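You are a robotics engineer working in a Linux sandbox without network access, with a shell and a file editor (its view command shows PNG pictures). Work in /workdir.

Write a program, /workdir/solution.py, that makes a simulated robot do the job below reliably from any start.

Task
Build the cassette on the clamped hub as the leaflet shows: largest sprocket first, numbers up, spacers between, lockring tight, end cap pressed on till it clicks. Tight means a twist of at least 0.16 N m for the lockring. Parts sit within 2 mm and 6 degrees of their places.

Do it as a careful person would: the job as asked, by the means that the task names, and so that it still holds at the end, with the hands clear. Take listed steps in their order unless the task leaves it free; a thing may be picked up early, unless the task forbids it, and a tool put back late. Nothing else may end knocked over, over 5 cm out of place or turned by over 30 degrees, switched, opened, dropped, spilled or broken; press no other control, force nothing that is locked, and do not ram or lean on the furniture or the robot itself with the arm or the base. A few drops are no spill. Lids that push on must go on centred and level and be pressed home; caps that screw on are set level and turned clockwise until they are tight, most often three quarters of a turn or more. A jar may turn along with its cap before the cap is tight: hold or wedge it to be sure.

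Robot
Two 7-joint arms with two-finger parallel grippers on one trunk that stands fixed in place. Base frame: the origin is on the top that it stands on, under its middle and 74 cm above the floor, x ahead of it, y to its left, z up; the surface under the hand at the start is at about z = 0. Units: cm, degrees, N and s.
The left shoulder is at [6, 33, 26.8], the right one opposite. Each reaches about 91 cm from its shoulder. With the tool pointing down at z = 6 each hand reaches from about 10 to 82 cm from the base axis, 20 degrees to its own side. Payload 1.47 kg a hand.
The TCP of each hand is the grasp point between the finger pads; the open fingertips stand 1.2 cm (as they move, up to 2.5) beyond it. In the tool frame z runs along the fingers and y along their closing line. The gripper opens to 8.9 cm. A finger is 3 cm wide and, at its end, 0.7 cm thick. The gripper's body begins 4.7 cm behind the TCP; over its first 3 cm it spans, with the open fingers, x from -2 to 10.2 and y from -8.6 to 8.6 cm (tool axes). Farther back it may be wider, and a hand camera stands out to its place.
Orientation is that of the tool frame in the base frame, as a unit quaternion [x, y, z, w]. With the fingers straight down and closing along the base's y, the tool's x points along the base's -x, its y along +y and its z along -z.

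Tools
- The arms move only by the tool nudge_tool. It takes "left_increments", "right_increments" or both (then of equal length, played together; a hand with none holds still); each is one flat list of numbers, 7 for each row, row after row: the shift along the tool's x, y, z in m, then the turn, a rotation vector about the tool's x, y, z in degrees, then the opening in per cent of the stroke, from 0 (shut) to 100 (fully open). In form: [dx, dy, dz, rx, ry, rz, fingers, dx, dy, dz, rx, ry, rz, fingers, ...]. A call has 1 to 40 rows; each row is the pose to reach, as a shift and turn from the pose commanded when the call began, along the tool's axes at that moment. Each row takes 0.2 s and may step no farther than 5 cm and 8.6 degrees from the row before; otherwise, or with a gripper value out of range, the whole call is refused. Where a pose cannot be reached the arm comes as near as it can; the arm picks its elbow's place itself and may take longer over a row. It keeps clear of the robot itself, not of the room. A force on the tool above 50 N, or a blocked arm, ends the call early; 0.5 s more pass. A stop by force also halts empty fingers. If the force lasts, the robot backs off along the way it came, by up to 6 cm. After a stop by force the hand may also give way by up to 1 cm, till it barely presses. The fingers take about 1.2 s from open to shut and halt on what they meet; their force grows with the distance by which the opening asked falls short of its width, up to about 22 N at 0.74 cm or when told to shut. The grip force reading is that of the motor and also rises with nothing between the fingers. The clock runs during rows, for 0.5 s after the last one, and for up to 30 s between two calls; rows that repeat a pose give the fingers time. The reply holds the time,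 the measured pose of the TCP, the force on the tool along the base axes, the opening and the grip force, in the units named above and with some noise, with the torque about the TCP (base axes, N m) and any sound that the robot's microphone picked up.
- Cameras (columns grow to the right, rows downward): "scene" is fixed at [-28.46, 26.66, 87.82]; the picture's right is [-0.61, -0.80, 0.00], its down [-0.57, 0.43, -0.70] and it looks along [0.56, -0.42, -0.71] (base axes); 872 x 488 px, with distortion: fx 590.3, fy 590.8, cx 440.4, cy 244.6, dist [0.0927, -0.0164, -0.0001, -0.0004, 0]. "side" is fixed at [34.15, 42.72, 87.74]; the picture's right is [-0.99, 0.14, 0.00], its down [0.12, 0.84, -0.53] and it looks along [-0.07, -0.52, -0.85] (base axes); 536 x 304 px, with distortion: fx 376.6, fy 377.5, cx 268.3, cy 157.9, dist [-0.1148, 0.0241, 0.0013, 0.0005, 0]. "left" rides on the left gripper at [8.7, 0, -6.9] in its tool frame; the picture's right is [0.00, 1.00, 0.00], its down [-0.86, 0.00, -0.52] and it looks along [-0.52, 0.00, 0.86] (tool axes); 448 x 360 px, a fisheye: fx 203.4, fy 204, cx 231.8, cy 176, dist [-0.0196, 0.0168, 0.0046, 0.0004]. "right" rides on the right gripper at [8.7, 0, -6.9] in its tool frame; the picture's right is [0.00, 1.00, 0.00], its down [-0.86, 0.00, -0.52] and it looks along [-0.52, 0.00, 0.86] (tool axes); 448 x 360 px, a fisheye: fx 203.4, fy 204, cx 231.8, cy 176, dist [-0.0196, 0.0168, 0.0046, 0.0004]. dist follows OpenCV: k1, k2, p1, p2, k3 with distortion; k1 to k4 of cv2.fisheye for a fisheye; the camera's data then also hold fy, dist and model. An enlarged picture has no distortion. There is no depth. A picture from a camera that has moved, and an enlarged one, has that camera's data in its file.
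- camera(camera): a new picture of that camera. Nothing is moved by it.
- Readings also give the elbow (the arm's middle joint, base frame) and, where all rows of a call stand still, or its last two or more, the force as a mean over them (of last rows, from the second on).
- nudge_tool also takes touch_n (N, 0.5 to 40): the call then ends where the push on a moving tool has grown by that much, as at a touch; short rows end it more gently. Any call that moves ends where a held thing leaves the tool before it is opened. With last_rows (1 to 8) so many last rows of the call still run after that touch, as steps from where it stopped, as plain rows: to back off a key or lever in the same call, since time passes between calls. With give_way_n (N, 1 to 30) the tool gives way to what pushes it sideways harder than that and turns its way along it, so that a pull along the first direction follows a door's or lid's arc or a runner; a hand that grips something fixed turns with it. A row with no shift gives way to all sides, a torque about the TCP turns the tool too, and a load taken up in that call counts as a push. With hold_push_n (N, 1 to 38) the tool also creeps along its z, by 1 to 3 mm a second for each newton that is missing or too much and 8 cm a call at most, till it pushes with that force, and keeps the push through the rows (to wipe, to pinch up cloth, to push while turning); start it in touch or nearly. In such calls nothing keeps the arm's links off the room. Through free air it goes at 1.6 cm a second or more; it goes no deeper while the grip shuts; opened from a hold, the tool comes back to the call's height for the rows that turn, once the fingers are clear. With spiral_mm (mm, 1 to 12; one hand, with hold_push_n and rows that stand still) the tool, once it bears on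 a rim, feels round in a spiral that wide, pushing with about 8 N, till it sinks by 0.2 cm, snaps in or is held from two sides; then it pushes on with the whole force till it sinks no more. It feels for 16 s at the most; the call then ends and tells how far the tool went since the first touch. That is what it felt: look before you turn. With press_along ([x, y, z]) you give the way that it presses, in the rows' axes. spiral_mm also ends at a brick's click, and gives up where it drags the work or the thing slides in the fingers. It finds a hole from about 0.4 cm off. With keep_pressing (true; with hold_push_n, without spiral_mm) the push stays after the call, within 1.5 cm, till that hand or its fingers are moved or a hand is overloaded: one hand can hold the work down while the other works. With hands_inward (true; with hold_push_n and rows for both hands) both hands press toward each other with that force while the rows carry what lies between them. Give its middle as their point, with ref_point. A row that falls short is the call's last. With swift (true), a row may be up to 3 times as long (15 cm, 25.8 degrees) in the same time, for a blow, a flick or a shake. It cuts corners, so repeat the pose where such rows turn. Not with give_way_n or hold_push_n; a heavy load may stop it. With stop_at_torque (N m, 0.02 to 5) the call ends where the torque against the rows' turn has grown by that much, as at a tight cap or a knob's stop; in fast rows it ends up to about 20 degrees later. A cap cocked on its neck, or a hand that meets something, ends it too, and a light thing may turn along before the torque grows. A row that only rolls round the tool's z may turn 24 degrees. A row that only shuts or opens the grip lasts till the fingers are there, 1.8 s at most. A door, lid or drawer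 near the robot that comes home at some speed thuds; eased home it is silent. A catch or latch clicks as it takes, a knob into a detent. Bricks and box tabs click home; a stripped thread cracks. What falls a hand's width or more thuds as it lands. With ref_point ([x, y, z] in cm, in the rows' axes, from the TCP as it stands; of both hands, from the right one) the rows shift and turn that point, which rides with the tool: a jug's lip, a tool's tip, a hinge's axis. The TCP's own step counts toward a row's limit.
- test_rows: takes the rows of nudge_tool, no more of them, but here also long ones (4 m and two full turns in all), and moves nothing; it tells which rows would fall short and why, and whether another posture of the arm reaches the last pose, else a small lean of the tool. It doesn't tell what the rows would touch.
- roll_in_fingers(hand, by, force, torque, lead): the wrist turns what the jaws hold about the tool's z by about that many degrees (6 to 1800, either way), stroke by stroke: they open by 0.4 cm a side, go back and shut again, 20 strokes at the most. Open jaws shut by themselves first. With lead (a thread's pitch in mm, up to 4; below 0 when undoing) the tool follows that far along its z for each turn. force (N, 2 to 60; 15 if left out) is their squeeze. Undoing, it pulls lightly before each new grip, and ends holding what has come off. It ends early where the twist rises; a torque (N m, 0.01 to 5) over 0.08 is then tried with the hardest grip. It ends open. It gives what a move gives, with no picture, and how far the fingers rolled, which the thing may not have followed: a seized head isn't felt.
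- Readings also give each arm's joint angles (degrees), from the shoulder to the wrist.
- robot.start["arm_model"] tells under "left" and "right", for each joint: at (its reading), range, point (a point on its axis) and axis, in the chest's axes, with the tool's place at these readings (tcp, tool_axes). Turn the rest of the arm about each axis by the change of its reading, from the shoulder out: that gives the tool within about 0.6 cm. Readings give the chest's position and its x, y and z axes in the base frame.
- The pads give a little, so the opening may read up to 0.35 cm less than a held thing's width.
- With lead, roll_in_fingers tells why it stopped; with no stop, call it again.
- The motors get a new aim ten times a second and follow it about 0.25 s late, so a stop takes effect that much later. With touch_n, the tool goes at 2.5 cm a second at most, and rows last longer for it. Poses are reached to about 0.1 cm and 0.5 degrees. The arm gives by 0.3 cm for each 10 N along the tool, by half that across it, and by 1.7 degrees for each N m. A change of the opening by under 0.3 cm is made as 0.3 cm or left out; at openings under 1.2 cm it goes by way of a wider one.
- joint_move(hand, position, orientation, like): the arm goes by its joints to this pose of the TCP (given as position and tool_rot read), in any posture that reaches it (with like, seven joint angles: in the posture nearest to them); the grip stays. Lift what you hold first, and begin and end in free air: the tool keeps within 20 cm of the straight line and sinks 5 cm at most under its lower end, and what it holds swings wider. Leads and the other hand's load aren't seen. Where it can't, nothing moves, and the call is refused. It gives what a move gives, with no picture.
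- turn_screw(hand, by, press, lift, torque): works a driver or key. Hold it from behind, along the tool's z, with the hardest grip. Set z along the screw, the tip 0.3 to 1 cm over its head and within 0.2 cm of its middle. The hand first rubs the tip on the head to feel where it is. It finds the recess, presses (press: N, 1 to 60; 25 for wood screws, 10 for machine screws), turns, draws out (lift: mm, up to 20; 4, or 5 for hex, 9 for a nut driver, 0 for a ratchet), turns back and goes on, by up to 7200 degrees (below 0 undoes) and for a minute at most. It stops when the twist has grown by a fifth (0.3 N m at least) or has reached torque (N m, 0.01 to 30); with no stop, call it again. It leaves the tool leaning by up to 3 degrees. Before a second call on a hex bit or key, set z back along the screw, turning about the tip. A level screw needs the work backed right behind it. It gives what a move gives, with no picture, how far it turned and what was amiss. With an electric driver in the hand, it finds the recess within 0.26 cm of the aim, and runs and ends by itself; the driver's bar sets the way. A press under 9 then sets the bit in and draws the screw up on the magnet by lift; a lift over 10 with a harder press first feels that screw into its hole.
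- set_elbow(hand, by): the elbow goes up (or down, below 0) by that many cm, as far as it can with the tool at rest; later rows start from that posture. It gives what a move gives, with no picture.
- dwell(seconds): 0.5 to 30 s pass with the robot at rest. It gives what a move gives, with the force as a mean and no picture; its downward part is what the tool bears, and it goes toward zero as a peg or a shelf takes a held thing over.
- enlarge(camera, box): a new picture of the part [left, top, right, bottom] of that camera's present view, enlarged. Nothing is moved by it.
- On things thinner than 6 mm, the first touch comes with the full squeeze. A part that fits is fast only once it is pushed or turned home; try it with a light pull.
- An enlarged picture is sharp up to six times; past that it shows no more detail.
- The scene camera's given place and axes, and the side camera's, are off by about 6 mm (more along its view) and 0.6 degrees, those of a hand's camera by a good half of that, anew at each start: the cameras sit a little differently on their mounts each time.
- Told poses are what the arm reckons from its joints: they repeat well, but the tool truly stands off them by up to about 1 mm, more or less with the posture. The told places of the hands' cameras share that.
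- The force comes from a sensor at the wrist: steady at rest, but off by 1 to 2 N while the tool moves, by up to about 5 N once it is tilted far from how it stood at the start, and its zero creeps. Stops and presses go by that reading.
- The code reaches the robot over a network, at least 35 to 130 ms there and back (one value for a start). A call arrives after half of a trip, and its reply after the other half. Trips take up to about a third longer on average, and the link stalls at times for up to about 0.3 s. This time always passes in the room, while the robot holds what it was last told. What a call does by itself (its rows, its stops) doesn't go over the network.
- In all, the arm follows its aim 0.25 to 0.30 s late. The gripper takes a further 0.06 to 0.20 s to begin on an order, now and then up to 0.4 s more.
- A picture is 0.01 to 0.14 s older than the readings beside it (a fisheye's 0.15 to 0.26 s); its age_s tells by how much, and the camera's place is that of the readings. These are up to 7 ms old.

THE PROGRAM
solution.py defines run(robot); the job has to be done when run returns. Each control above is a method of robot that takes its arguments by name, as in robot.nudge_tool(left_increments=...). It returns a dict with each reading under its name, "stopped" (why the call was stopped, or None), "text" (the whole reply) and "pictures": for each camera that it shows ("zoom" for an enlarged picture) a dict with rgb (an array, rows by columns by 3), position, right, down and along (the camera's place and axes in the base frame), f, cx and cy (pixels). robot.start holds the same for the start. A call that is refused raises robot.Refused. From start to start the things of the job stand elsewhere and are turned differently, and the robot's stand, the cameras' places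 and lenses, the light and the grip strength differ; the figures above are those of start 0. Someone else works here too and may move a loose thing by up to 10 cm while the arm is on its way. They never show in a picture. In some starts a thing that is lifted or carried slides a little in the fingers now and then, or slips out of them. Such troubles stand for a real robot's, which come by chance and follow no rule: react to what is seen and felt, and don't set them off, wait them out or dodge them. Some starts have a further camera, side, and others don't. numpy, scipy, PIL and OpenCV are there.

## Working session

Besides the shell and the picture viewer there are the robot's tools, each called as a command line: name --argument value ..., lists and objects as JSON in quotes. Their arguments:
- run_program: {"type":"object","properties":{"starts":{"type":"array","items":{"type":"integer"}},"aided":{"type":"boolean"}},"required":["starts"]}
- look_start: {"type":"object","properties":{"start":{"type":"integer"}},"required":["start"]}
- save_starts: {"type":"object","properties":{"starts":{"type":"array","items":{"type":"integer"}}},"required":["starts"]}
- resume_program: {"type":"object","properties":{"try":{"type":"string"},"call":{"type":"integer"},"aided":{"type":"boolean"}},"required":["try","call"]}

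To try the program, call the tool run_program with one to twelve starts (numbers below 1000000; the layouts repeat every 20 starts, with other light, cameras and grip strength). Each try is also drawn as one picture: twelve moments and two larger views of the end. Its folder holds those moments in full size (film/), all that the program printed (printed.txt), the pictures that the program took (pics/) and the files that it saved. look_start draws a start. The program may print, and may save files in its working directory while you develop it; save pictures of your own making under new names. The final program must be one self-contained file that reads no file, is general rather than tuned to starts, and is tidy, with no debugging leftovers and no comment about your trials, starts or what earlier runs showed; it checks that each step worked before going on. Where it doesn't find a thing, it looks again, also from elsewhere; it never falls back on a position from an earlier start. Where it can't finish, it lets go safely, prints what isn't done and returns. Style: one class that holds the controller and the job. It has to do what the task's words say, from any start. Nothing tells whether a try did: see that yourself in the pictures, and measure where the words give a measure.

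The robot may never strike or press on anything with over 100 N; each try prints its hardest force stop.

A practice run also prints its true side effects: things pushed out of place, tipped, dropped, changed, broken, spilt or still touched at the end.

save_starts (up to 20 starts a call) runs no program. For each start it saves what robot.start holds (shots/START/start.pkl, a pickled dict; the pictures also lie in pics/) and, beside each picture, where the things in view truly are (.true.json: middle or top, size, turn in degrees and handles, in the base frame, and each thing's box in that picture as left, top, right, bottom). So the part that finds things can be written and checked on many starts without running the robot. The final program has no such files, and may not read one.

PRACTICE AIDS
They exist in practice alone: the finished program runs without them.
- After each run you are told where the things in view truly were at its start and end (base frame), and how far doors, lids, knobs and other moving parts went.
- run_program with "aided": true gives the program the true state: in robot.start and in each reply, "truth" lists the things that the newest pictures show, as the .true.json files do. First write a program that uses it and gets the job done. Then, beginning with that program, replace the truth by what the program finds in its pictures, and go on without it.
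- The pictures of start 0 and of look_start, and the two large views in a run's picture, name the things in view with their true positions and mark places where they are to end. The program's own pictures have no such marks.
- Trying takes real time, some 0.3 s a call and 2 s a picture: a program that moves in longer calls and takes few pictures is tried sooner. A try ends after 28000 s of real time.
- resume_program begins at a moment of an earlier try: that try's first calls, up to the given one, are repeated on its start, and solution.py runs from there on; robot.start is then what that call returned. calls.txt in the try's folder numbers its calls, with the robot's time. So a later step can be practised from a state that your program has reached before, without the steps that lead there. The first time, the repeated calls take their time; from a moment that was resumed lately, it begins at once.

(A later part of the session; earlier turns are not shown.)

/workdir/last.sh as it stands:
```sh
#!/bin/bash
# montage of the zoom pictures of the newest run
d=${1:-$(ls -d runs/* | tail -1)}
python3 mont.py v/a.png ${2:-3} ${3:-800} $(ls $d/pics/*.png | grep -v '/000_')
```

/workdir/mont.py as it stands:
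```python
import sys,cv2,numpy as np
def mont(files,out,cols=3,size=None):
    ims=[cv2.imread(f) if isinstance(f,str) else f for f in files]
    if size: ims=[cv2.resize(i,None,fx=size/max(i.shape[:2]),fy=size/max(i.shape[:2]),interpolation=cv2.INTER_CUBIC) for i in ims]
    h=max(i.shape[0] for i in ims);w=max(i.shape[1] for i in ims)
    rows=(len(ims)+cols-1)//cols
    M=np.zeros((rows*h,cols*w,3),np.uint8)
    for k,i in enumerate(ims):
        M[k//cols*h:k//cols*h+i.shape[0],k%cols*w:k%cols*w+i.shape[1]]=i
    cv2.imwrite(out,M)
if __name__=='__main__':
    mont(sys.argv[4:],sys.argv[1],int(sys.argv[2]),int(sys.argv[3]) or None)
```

run_program --starts '[0,3,4,16]' --aided true

```text
start 0: the program ran to its end; ended at 69 s after 58 calls; force stops 0; side effects: none; picture: runs/014_start0/film.png
truly, at the start (base frame, cm): spoke guard middle [35.2, -34.0, 7.7], turned -90.0 degrees; shiny thirty-two-tooth sprocket middle [37.6, 15.8, 7.3], turned -90.0 degrees; sprocket spacer middle [12.4, 4.3, 2.7], turned -90.0 degrees; shiny twenty-eight-tooth sprocket middle [30.3, -34.0, 6.5], turned -90.0 degrees; sprocket spacer middle [11.9, -20.6, 2.7], turned -93.0 degrees; shiny twenty-five-tooth sprocket middle [27.9, 15.8, 5.9], turned -90.0 degrees; sprocket spacer middle [18.8, 4.2, 2.7], turned -90.0 degrees; shiny twenty-two-tooth sprocket middle [32.7, 15.8, 5.3], turned -90.0 degrees; sprocket spacer middle [18.3, -20.9, 2.7], turned -93.0 degrees; shiny twenty-tooth sprocket middle [20.6, -34.0, 4.9], turned -90.0 degrees; sprocket spacer middle [25.2, 4.2, 2.7], turned -90.0 degrees; shiny eighteen-tooth sprocket middle [23.1, 15.7, 4.5], turned -90.0 degrees; sprocket spacer middle [24.7, -21.2, 2.7], turned -93.0 degrees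; shiny sixteen-tooth sprocket middle [25.4, -34.0, 4.1], turned -90.0 degrees; sprocket spacer middle [31.6, 4.2, 2.7], turned -90.0 degrees; shiny fourteen-tooth sprocket middle [18.2, 15.7, 3.7], turned -90.0 degrees
truly, at the end (base frame, cm): spoke guard middle [35.2, -34.0, 7.7], turned -90.0 degrees; shiny thirty-two-tooth sprocket middle [37.6, 15.8, 7.3], turned -90.0 degrees; sprocket spacer middle [12.4, 4.3, 2.7], turned -90.0 degrees; shiny twenty-eight-tooth sprocket middle [30.3, -34.0, 6.5], turned -90.0 degrees; sprocket spacer middle [11.9, -20.6, 2.7], turned -93.0 degrees; shiny twenty-five-tooth sprocket middle [27.9, 15.8, 5.9], turned -90.0 degrees; sprocket spacer middle [18.8, 4.2, 2.7], turned -90.0 degrees; shiny twenty-two-tooth sprocket middle [32.7, 15.8, 5.3], turned -90.0 degrees; sprocket spacer middle [18.3, -20.9, 2.7], turned -93.0 degrees; shiny twenty-tooth sprocket middle [20.6, -34.0, 4.9], turned -90.0 degrees; sprocket spacer middle [25.2, 4.2, 2.7], turned -90.0 degrees; shiny eighteen-tooth sprocket middle [23.1, 15.7, 4.5], turned -90.0 degrees; sprocket spacer middle [24.7, -21.2, 2.7], turned -93.0 degrees; shiny sixteen-tooth sprocket middle [25.4, -34.0, 4.1], turned -90.0 degrees; sprocket spacer middle [31.6, 4.2, 2.7], turned -90.0 degrees; shiny fourteen-tooth sprocket middle [18.2, 15.7, 3.7], turned -90.0 degrees
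0.1, -0.4]  []
[28] jm right [35.2, -34.0, 23.8] [5.87, -36.6, -6.59, 147.3, -4.2, 69.18, 92.06] dq 0.44 None
[29] glide right [35.2, -34.0, 23.8] err [-0.04, 0.01, -0.02] 0.0 w 2.05 F [0.1, 0.0, -0.3]  []
[30] glide right [28.2, -34.0, 23.8] err [-0.0, -0.02, -0.03] 0.0 w 2.05 F [0.3, -0.2, -0.2]  []
[32] glide right [28.2, -34.0, 29.8] err [-0.05, 0.01, 0.02] 0.16 w 8.89 F [0.4, 0.0, -0.1]  []
[33] glide right [28.2, -34.0, 29.8] err [-0.04, 0.02, 0.0] 0.16 w 2.02 F [0.3, -0.2, -0.3]  []
9 the right arm cannot get to its work
[35] jm right [25.55, -46.69, 44.29] [-35.0, -40.0, 0.0, 115.0, 0.0, 105.0, 92.6] dq 0.4 None
[38] jm left [28.96, -6.51, 23.59] [0.32, -2.36, 44.85, 121.18, 35.68, 67.93, -110.87] dq 0.55 None
[40] glide left [28.96, -6.51, 23.59] err [-0.03, -0.02, 0.02] 0.19 w 8.89 F [-0.8, -1.1, -2.6]  []
[44] jm left [22.36, -7.68, 23.59] [11.3, -37.85, 62.07, 141.64, 13.35, 38.4, 44.4] dq 0.45 None
[45] glide left [22.36, -7.68, 23.59] err [0.01, 0.05, -0.03] 0.22 w 8.89 F [-0.3, -0.3, 2.1]  []
bearings 40 160
[47] jm left [20.2, 12.42, 28.57] [29.35, -83.81, 55.25, 159.5, 8.02, 68.58, 71.16] dq 0.35 None
[48] jm left [14.69, 14.34, 27.02] [40.11, -86.88, 58.54, 158.19, 8.61, 81.19, 83.22] dq 0.42 None
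200
[49] glide left [14.69, 14.34, 27.02] err [0.02, -0.03, 0.02] 0.29 w 8.89 F [-0.7, -0.1, 4.8]  []
[51] glide left [14.69, 14.34, 27.02] err [0.02, -0.03, 0.01] 0.29 w 1.94 F [-0.6, 0.0, 4.8]  []
[53] jm left [37.6, 15.8, 22.98] [-10.18, -26.15, 34.41, 137.29, 15.87, 65.62, 104.71] dq 0.41 None
[54] glide left [37.6, 15.8, 22.98] err [0.02, -0.0, -0.04] 0.08 w 1.94 F [-0.7, -0.3, 0.5]  []
[55] glide left [30.6, 15.8, 22.98] err [-0.01, 0.05, 0.02] 0.23 w 1.94 F [-0.8, -0.1, -0.1]  []
[56] glide left [30.6, 15.8, 28.98] err [0.0, 0.03, -0.04] 0.3 w 8.78 F [-0.5, 0.0, 0.2]  []
[58] glide left [30.6, 15.8, 28.98] err [0.0, 0.02, -0.06] 0.3 w 2.05 F [-0.6, 0.0, 0.3]  []
[62] jm left [47.06, -2.35, 34.7] [90.1, -10.63, -65.13, 141.02, -53.77, -30.89, 4.16] dq 2.0 None
[63] jm left [32.16, 2.08, 15.73] [110.9, 29.29, -94.29, 145.14, -92.77, -59.17, -52.91] dq 2.09 None
[65] jm left [18.2, 15.7, 19.0] [133.7, 68.28, -124.99, 149.78, -130.35, -87.04, -111.91] dq 2.78 None
[66] glide left [18.2, 15.7, 19.0] err [0.01, -0.0, 0.0] 0.32 w 2.05 F [-0.4, -0.3, -0.1]  []
[68] glide left [25.2, 15.7, 19.0] err [0.0, 0.01, -0.02] 0.16 w 2.05 F [-0.5, -0.6, 0.3]  []
[69] glide left [25.2, 15.7, 25.0] err [-0.02, 0.03, 0.01] 0.26 w 8.89 F [-0.7, -0.4, 0.2]  []

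start 3: the program ran to its end; ended at 60 s after 56 calls; force stops 0; side effects: none; picture: runs/014_start3/film.png
truly, at the start (base frame, cm): spoke guard middle [37.7, -28.2, 7.7], turned -87.0 degrees; shiny thirty-two-tooth sprocket middle [35.1, 21.0, 7.3], turned -90.0 degrees; sprocket spacer middle [16.4, 9.1, 2.7], turned -92.0 degrees; shiny twenty-eight-tooth sprocket middle [32.8, -28.5, 6.5], turned -87.0 degrees; sprocket spacer middle [13.6, -16.4, 2.7], turned -86.0 degrees; shiny twenty-five-tooth sprocket middle [25.5, 21.0, 5.9], turned -90.0 degrees; sprocket spacer middle [22.8, 8.9, 2.7], turned -92.0 degrees; shiny twenty-two-tooth sprocket middle [30.2, 21.0, 5.3], turned -90.0 degrees; sprocket spacer middle [20.0, -16.0, 2.7], turned -86.0 degrees; shiny twenty-tooth sprocket middle [23.2, -28.9, 4.9], turned -87.0 degrees; sprocket spacer middle [29.2, 8.7, 2.7], turned -92.0 degrees; shiny eighteen-tooth sprocket middle [20.6, 21.0, 4.5], turned -90.0 degrees; sprocket spacer middle [26.4, -15.6, 2.7], turned -86.0 degrees; shiny sixteen-tooth sprocket middle [28.0, -28.7, 4.1], turned -87.0 degrees; sprocket spacer middle [35.6, 8.6, 2.7], turned -92.0 degrees; shiny fourteen-tooth sprocket middle [15.8, 21.0, 3.7], turned -90.0 degrees
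truly, at the end (base frame, cm): spoke guard middle [37.7, -28.2, 7.7], turned -87.0 degrees; shiny thirty-two-tooth sprocket middle [35.1, 21.0, 7.3], turned -90.0 degrees; sprocket spacer middle [16.4, 9.1, 2.7], turned -92.0 degrees; shiny twenty-eight-tooth sprocket middle [32.8, -28.5, 6.5], turned -87.0 degrees; sprocket spacer middle [13.6, -16.4, 2.7], turned -86.0 degrees; shiny twenty-five-tooth sprocket middle [25.5, 21.0, 5.9], turned -90.0 degrees; sprocket spacer middle [22.8, 8.9, 2.7], turned -92.0 degrees; shiny twenty-two-tooth sprocket middle [30.2, 21.0, 5.3], turned -90.0 degrees; sprocket spacer middle [20.0, -16.0, 2.7], turned -86.0 degrees; shiny twenty-tooth sprocket middle [23.2, -28.9, 4.9], turned -87.0 degrees; sprocket spacer middle [29.2, 8.7, 2.7], turned -92.0 degrees; shiny eighteen-tooth sprocket middle [20.6, 21.0, 4.5], turned -90.0 degrees; sprocket spacer middle [26.4, -15.6, 2.7], turned -86.0 degrees; shiny sixteen-tooth sprocket middle [28.0, -28.7, 4.1], turned -87.0 degrees; sprocket spacer middle [35.6, 8.6, 2.7], turned -92.0 degrees; shiny fourteen-tooth sprocket middle [15.8, 21.0, 3.7], turned -90.0 degrees
.58] dq 1.99 None
60
[22] glide right [19.77, -25.79, 29.21] err [0.01, -0.02, 0.04] 0.37 w 8.87 F [0.5, 0.2, -0.1]  []
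[24] glide right [19.77, -25.79, 29.21] err [0.01, -0.01, 0.03] 0.17 w 1.97 F [0.4, 0.2, -0.1]  []
[26] jm right [37.7, -28.2, 23.8] [18.89, -30.34, -8.9, 143.04, -4.87, 67.08, 100.1] dq 2.09 None
[27] glide right [37.7, -28.2, 23.8] err [-0.02, -0.01, -0.02] 0.26 w 1.97 F [0.2, 0.3, 0.0]  []
[28] glide right [30.71, -28.57, 23.8] err [0.0, -0.01, -0.06] 0.11 w 1.97 F [0.4, 0.3, -0.3]  []
[29] glide right [30.71, -28.57, 29.8] err [-0.01, -0.0, 0.0] 0.26 w 8.55 F [0.3, 0.2, 0.0]  []
[31] glide right [30.71, -28.57, 29.8] err [-0.01, -0.0, -0.01] 0.23 w 2.0 F [0.1, 0.2, 0.0]  []
9 the right arm cannot get to its work
[33] jm right [25.55, -46.69, 44.29] [-35.0, -40.0, 0.0, 115.0, 0.0, 105.0, 100.8] dq 0.6 None
[35] jm left [29.64, -2.68, 23.59] [8.31, 2.35, 34.27, 115.44, 26.58, 79.26, -126.19] dq 0.93 None
[36] glide left [29.64, -2.68, 23.59] err [-0.01, -0.02, -0.04] 0.18 w 8.87 F [0.0, -0.1, -0.3]  []
[39] jm left [23.04, -1.51, 23.59] [6.79, -65.83, 58.11, 153.54, 58.74, 50.74, -13.72] dq 0.43 None
[40] glide left [23.04, -1.51, 23.59] err [0.04, -0.02, -0.01] 0.12 w 8.87 F [-0.1, 0.2, 0.0]  []
bearings 20 140
[42] jm left [18.17, 23.61, 29.56] [33.74, -80.8, -13.1, 157.55, 5.03, 93.13, -110.66] dq 1.26 None
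40
[43] glide left [18.17, 23.61, 29.56] err [-0.07, -0.01, 0.02] 0.16 w 8.87 F [0.0, 0.2, 0.2]  []
[45] glide left [18.17, 23.61, 29.56] err [-0.07, -0.02, 0.01] 0.16 w 1.97 F [0.0, 0.2, 0.3]  []
[47] jm left [35.1, 21.0, 22.98] [28.36, -31.03, -5.2, 145.09, -2.94, 65.86, -64.9] dq 0.5 None
[48] glide left [35.1, 21.0, 22.98] err [-0.0, -0.03, -0.01] 0.3 w 1.97 F [0.0, 0.3, 0.0]  []
[49] glide left [28.1, 21.0, 22.98] err [-0.01, 0.01, -0.02] 0.3 w 1.97 F [0.0, 0.0, 0.0]  []
[50] glide left [28.1, 21.0, 28.98] err [-0.01, 0.02, 0.04] 0.2 w 8.87 F [0.1, 0.1, 0.3]  []
[52] glide left [28.1, 21.0, 28.98] err [-0.01, 0.02, 0.02] 0.2 w 1.97 F [0.0, 0.1, 0.0]  []
[54] jm left [36.48, 0.68, 42.13] [67.91, -43.61, -16.63, 148.88, 78.24, 8.46, -30.16] dq 1.36 None
[57] jm left [15.8, 21.0, 19.0] [106.22, -41.01, -32.47, 153.35, 157.08, -64.78, 0.78] dq 2.82 None
[58] glide left [15.8, 21.0, 19.0] err [-0.01, 0.0, -0.02] 0.14 w 1.97 F [0.2, 0.1, 0.2]  []
[59] glide left [22.8, 21.0, 19.0] err [0.05, -0.02, 0.0] 0.18 w 1.97 F [-0.1, -0.1, 0.0]  []
[60] glide left [22.8, 21.0, 25.0] err [-0.02, -0.02, 0.03] 0.18 w 8.29 F [0.1, 0.2, 0.1]  []

start 4: the program ran to its end; ended at 76 s after 61 calls; force stops 0; side effects: none; picture: runs/014_start4/film.png
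truly, at the start (base frame, cm): spoke guard middle [47.5, -8.3, 7.7], turned -91.0 degrees; shiny thirty-two-tooth sprocket middle [45.1, 41.0, 7.3], turned -90.0 degrees; sprocket spacer middle [25.8, 27.0, 2.7], turned -84.0 degrees; shiny twenty-eight-tooth sprocket middle [42.6, -8.2, 6.5], turned -91.0 degrees; sprocket spacer middle [23.6, 5.1, 2.7], turned -86.0 degrees; shiny twenty-five-tooth sprocket middle [35.5, 41.0, 5.9], turned -90.0 degrees; sprocket spacer middle [32.2, 27.7, 2.7], turned -84.0 degrees; shiny twenty-two-tooth sprocket middle [40.2, 41.0, 5.3], turned -90.0 degrees; sprocket spacer middle [30.0, 5.6, 2.7], turned -86.0 degrees; shiny twenty-tooth sprocket middle [33.0, -8.1, 4.9], turned -91.0 degrees; sprocket spacer middle [38.5, 28.3, 2.7], turned -84.0 degrees; shiny eighteen-tooth sprocket middle [30.6, 41.0, 4.5], turned -90.0 degrees; sprocket spacer middle [36.4, 6.0, 2.7], turned -86.0 degrees; shiny sixteen-tooth sprocket middle [37.7, -8.2, 4.1], turned -91.0 degrees; sprocket spacer middle [44.9, 29.0, 2.7], turned -84.0 degrees; shiny fourteen-tooth sprocket middle [25.8, 41.0, 3.7], turned -90.0 degrees
truly, at the end (base frame, cm): spoke guard middle [47.5, -8.3, 7.7], turned -91.0 degrees; shiny thirty-two-tooth sprocket middle [45.1, 41.0, 7.3], turned -90.0 degrees; sprocket spacer middle [25.8, 27.0, 2.7], turned -84.0 degrees; shiny twenty-eight-tooth sprocket middle [42.6, -8.2, 6.5], turned -91.0 degrees; sprocket spacer middle [23.6, 5.1, 2.7], turned -86.0 degrees; shiny twenty-five-tooth sprocket middle [35.5, 41.0, 5.9], turned -90.0 degrees; sprocket spacer middle [32.2, 27.7, 2.7], turned -84.0 degrees; shiny twenty-two-tooth sprocket middle [40.2, 41.0, 5.3], turned -90.0 degrees; sprocket spacer middle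 [30.0, 5.6, 2.7], turned -86.0 degrees; shiny twenty-tooth sprocket middle [33.0, -8.1, 4.9], turned -91.0 degrees; sprocket spacer middle [38.5, 28.3, 2.7], turned -84.0 degrees; shiny eighteen-tooth sprocket middle [30.6, 41.0, 4.5], turned -90.0 degrees; sprocket spacer middle [36.4, 6.0, 2.7], turned -86.0 degrees; shiny sixteen-tooth sprocket middle [37.7, -8.2, 4.1], turned -91.0 degrees; sprocket spacer middle [44.9, 29.0, 2.7], turned -84.0 degrees; shiny fourteen-tooth sprocket middle [25.8, 41.0, 3.7], turned -90.0 degrees
3, 23.8] err [-0.03, 0.02, -0.02] 0.2 w 1.98 F [-0.3, 0.4, -0.3]  []
[32] glide right [40.5, -8.18, 23.8] err [-0.01, -0.03, -0.02] 0.11 w 1.98 F [-0.3, 0.6, -0.2]  []
[34] glide right [40.5, -8.18, 29.8] err [0.02, 0.03, 0.03] 0.32 w 8.9 F [-0.1, 0.3, -0.2]  []
[36] glide right [40.5, -8.18, 29.8] err [0.01, 0.03, 0.02] 0.32 w 1.95 F [-0.1, 0.3, -0.2]  []
[37] jm right [28.16, -8.02, 19.0] [31.01, -25.2, 16.39, 146.79, 8.17, 57.77, 132.54] dq 1.19 None
[38] glide right [28.16, -8.02, 19.0] err [0.03, 0.01, 0.0] 0.11 w 1.95 F [0.1, 0.4, 0.0]  []
[40] glide right [35.16, -8.14, 19.0] err [0.03, -0.03, 0.0] 0.11 w 1.95 F [-0.4, -0.1, 0.0]  []
[42] glide right [35.16, -8.14, 25.0] err [-0.05, -0.03, 0.06] 0.28 w 8.9 F [-0.5, 0.2, -0.2]  []
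[44] jm right [25.55, -46.69, 44.29] [-35.0, -40.0, 0.0, 115.0, 0.0, 105.0, 120.0] dq 0.9 None
[46] jm left [37.94, 19.35, 23.59] [-16.77, -16.12, 19.85, 133.08, 33.01, 80.47, -129.35] dq 2.57 None
[47] glide left [37.94, 19.35, 23.59] err [0.02, -0.04, 0.02] 0.2 w 8.9 F [-0.7, 0.0, -0.5]  []
[51] jm left [32.13, 16.0, 23.59] [-16.72, -86.97, 52.89, 161.88, 54.76, 66.72, -2.39] dq 0.46 None
[52] glide left [32.13, 16.0, 23.59] err [-0.01, 0.03, 0.03] 0.35 w 8.9 F [0.2, 0.4, 0.4]  []
bearings 60 180
[55] jm left [27.21, 37.58, 29.15] [-28.22, -72.19, 28.6, 155.9, 2.86, 79.22, 108.23] dq 0.27 None
300
[56] glide left [27.21, 37.58, 29.15] err [0.04, -0.01, 0.01] 0.25 w 8.9 F [0.1, 0.1, 0.0]  []
[58] glide left [27.21, 37.58, 29.15] err [0.04, -0.01, 0.0] 0.25 w 1.98 F [0.1, 0.2, -0.1]  []
[60] jm left [45.1, 41.0, 22.98] [-31.08, -14.11, 18.17, 130.7, 4.9, 62.82, 74.34] dq 0.2 None
[62] glide left [45.1, 41.0, 22.98] err [-0.02, 0.0, -0.03] 0.16 w 1.98 F [-0.2, -0.2, 0.2]  []
[63] glide left [38.1, 41.0, 22.98] err [0.03, -0.04, -0.01] 0.16 w 1.98 F [0.0, -0.3, 0.0]  []
[65] glide left [38.1, 41.0, 28.98] err [0.03, 0.01, 0.04] 0.26 w 8.83 F [-0.2, -0.1, -0.2]  []
[67] glide left [38.1, 41.0, 28.98] err [0.03, 0.0, 0.03] 0.26 w 2.05 F [-0.1, 0.0, -0.1]  []
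[70] jm left [53.1, 44.41, 46.06] [14.37, -36.25, -19.84, 139.43, 75.4, 3.67, 4.66] dq 1.06 None
[72] jm left [25.8, 41.0, 19.0] [58.84, -42.8, -52.78, 145.27, 144.4, -68.36, -60.38] dq 0.34 None
[73] glide left [25.8, 41.0, 19.0] err [0.01, -0.02, -0.02] 0.18 w 2.05 F [0.0, -0.3, 0.1]  []
[74] glide left [32.8, 41.0, 19.0] err [0.03, -0.01, 0.04] 0.18 w 2.05 F [-0.2, -0.3, 0.0]  []
[76] glide left [32.8, 41.0, 25.0] err [0.0, -0.03, 0.0] 0.18 w 8.9 F [-0.3, -0.1, 0.0]  []

start 16: the program ran to its end; ended at 65 s after 57 calls; force stops 0; side effects: none; picture: runs/014_start16/film.png
truly, at the start (base frame, cm): spoke guard middle [40.2, -38.4, 7.7], turned -85.0 degrees; shiny thirty-two-tooth sprocket middle [45.1, 11.0, 7.3], turned -90.0 degrees; sprocket spacer middle [26.9, -0.9, 2.7], turned -90.0 degrees; shiny twenty-eight-tooth sprocket middle [35.3, -38.7, 6.5], turned -85.0 degrees; sprocket spacer middle [24.8, -25.5, 2.7], turned -83.0 degrees; shiny twenty-five-tooth sprocket middle [35.5, 11.0, 5.9], turned -90.0 degrees; sprocket spacer middle [33.3, -0.9, 2.7], turned -90.0 degrees; shiny twenty-two-tooth sprocket middle [40.2, 11.0, 5.3], turned -90.0 degrees; sprocket spacer middle [31.1, -24.8, 2.7], turned -83.0 degrees; shiny twenty-tooth sprocket middle [25.7, -39.5, 4.9], turned -85.0 degrees; sprocket spacer middle [39.7, -0.9, 2.7], turned -90.0 degrees; shiny eighteen-tooth sprocket middle [30.6, 11.0, 4.5], turned -90.0 degrees; sprocket spacer middle [37.5, -24.0, 2.7], turned -83.0 degrees; shiny sixteen-tooth sprocket middle [30.5, -39.1, 4.1], turned -85.0 degrees; sprocket spacer middle [46.1, -0.8, 2.7], turned -90.0 degrees; shiny fourteen-tooth sprocket middle [25.8, 11.0, 3.7], turned -90.0 degrees
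truly, at the end (base frame, cm): spoke guard middle [40.2, -38.4, 7.7], turned -85.0 degrees; shiny thirty-two-tooth sprocket middle [45.1, 11.0, 7.3], turned -90.0 degrees; sprocket spacer middle [26.9, -0.9, 2.7], turned -90.0 degrees; shiny twenty-eight-tooth sprocket middle [35.3, -38.7, 6.5], turned -85.0 degrees; sprocket spacer middle [24.8, -25.5, 2.7], turned -83.0 degrees; shiny twenty-five-tooth sprocket middle [35.5, 11.0, 5.9], turned -90.0 degrees; sprocket spacer middle [33.3, -0.9, 2.7], turned -90.0 degrees; shiny twenty-two-tooth sprocket middle [40.2, 11.0, 5.3], turned -90.0 degrees; sprocket spacer middle [31.1, -24.8, 2.7], turned -83.0 degrees; shiny twenty-tooth sprocket middle [25.7, -39.5, 4.9], turned -85.0 degrees; sprocket spacer middle [39.7, -0.9, 2.7], turned -90.0 degrees; shiny eighteen-tooth sprocket middle [30.6, 11.0, 4.5], turned -90.0 degrees; sprocket spacer middle [37.5, -24.0, 2.7], turned -83.0 degrees; shiny sixteen-tooth sprocket middle [30.5, -39.1, 4.1], turned -85.0 degrees; sprocket spacer middle [46.1, -0.8, 2.7], turned -90.0 degrees; shiny fourteen-tooth sprocket middle [25.8, 11.0, 3.7], turned -90.0 degrees
]  []
[25] glide right [22.28, -36.58, 29.26] err [-0.0, 0.02, -0.02] 0.32 w 1.99 F [0.5, -0.2, -0.1]  []
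[27] jm right [40.2, -38.4, 23.8] [15.46, -26.43, -21.48, 138.78, -10.25, 66.39, 85.19] dq 1.66 None
[28] glide right [40.2, -38.4, 23.8] err [0.03, 0.02, 0.04] 0.27 w 1.99 F [-0.1, -0.1, -0.1]  []
[29] glide right [33.23, -39.01, 23.8] err [-0.03, -0.01, -0.07] 0.22 w 1.99 F [0.0, 0.2, -0.1]  []
[31] glide right [33.23, -39.01, 29.8] err [-0.01, 0.0, -0.02] 0.17 w 8.88 F [-0.2, 0.0, -0.2]  []
[33] glide right [33.23, -39.01, 29.8] err [-0.01, 0.0, -0.03] 0.17 w 2.04 F [-0.2, 0.0, 0.0]  []
9 the right arm cannot get to its work
[35] jm right [25.55, -46.69, 44.29] [-35.0, -40.0, 0.0, 115.0, 0.0, 105.0, 84.1] dq 0.4 None
[38] jm left [38.96, -11.51, 23.59] [21.32, 19.7, 23.86, 96.28, 24.62, 70.77, -105.13] dq 1.74 None
[40] glide left [38.96, -11.51, 23.59] err [0.04, -0.03, -0.04] 0.18 w 8.88 F [-0.1, 0.1, 0.1]  []
[42] jm left [43.42, -30.43, 32.17] [23.25, 30.41, 48.69, 95.66, 65.73, -2.05, -94.85] dq 3.53 None
[44] jm left [32.36, -12.68, 23.59] [26.69, 40.81, 71.78, 95.02, 107.46, -74.61, -85.1] dq 0.98 None
[45] glide left [32.36, -12.68, 23.59] err [-0.0, -0.02, 0.02] 0.22 w 8.88 F [0.2, 0.0, 0.0]  []
bearings 40 160
[48] jm left [41.61, -13.33, 39.05] [19.81, -9.8, 39.65, 125.64, 70.74, -2.02, -99.74] dq 1.79 None
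[50] jm left [27.21, 14.42, 29.15] [12.31, -59.8, 8.59, 156.58, 33.27, 70.16, -113.97] dq 1.69 None
60
[51] glide left [27.21, 14.42, 29.15] err [0.0, -0.03, -0.02] 0.23 w 8.88 F [0.0, -0.1, 0.0]  []
[53] glide left [27.21, 14.42, 29.15] err [0.0, -0.03, -0.03] 0.32 w 2.04 F [-0.2, -0.2, 0.0]  []
[55] jm left [45.1, 11.0, 22.98] [19.55, -3.94, 9.59, 121.03, 0.74, 62.86, -61.22] dq 0.34 None
[56] glide left [45.1, 11.0, 22.98] err [0.01, -0.01, -0.03] 0.23 w 2.04 F [0.0, 0.2, -0.3]  []
[57] glide left [38.1, 11.0, 22.98] err [0.02, 0.02, -0.08] 0.23 w 2.04 F [0.1, 0.2, -0.1]  []
[58] glide left [38.1, 11.0, 28.98] err [-0.02, 0.0, 0.02] 0.23 w 8.88 F [0.2, 0.0, -0.2]  []
[60] glide left [38.1, 11.0, 28.98] err [-0.02, -0.01, -0.01] 0.23 w 1.99 F [0.0, 0.2, -0.3]  []
[62] jm left [25.8, 11.0, 19.0] [3.14, -43.19, 40.3, 151.61, 28.78, 66.84, -67.32] dq 0.4 None
[63] glide left [25.8, 11.0, 19.0] err [0.02, -0.05, -0.03] 0.26 w 1.99 F [0.2, 0.2, -0.1]  []
[64] glide left [32.8, 11.0, 19.0] err [0.05, 0.01, 0.01] 0.11 w 1.99 F [-0.1, 0.4, -0.1]  []
[65] glide left [32.8, 11.0, 25.0] err [0.03, 0.02, -0.02] 0.08 w 8.36 F [0.1, 0.1, 0.0]  []
```

```bash
cd /workdir; sed -i 's/^        print(f"\[{self.reading.*$/        print(f"[{self.reading['"'t'"']:.0f}]", *[np.round(i, 2).tolist() if isinstance(i, (np.ndarray, float, np.floating)) else i for i in items], file=open("log.txt", "a"))  #DBG/' src/p2_init.py; grep -n "log.txt" src/p2_init.py | cut -c1-80; ./last.sh runs/014_start3 5 400; ls runs/014_start3/pics/*.png | tr '\n' ' ' | sed 's/runs.014_start3.pics.//g'
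```

```text
16:        print(f"[{self.reading['t']:.0f}]", *[np.round(i, 2).tolist() if isin
000_left.png 000_right.png 000_scene.png 000_side.png 004_zoom.png 009_zoom.png 013_zoom.png 014_zoom.png 019_zoom.png 020_zoom.png 025_zoom.png 029_zoom.png 032_zoom.png 039_zoom.png 040_zoom.png 043_zoom.png 045_zoom.png 048_zoom.png 053_zoom.png 055_zoom.png 063_zoom.png 065_zoom.png 
```

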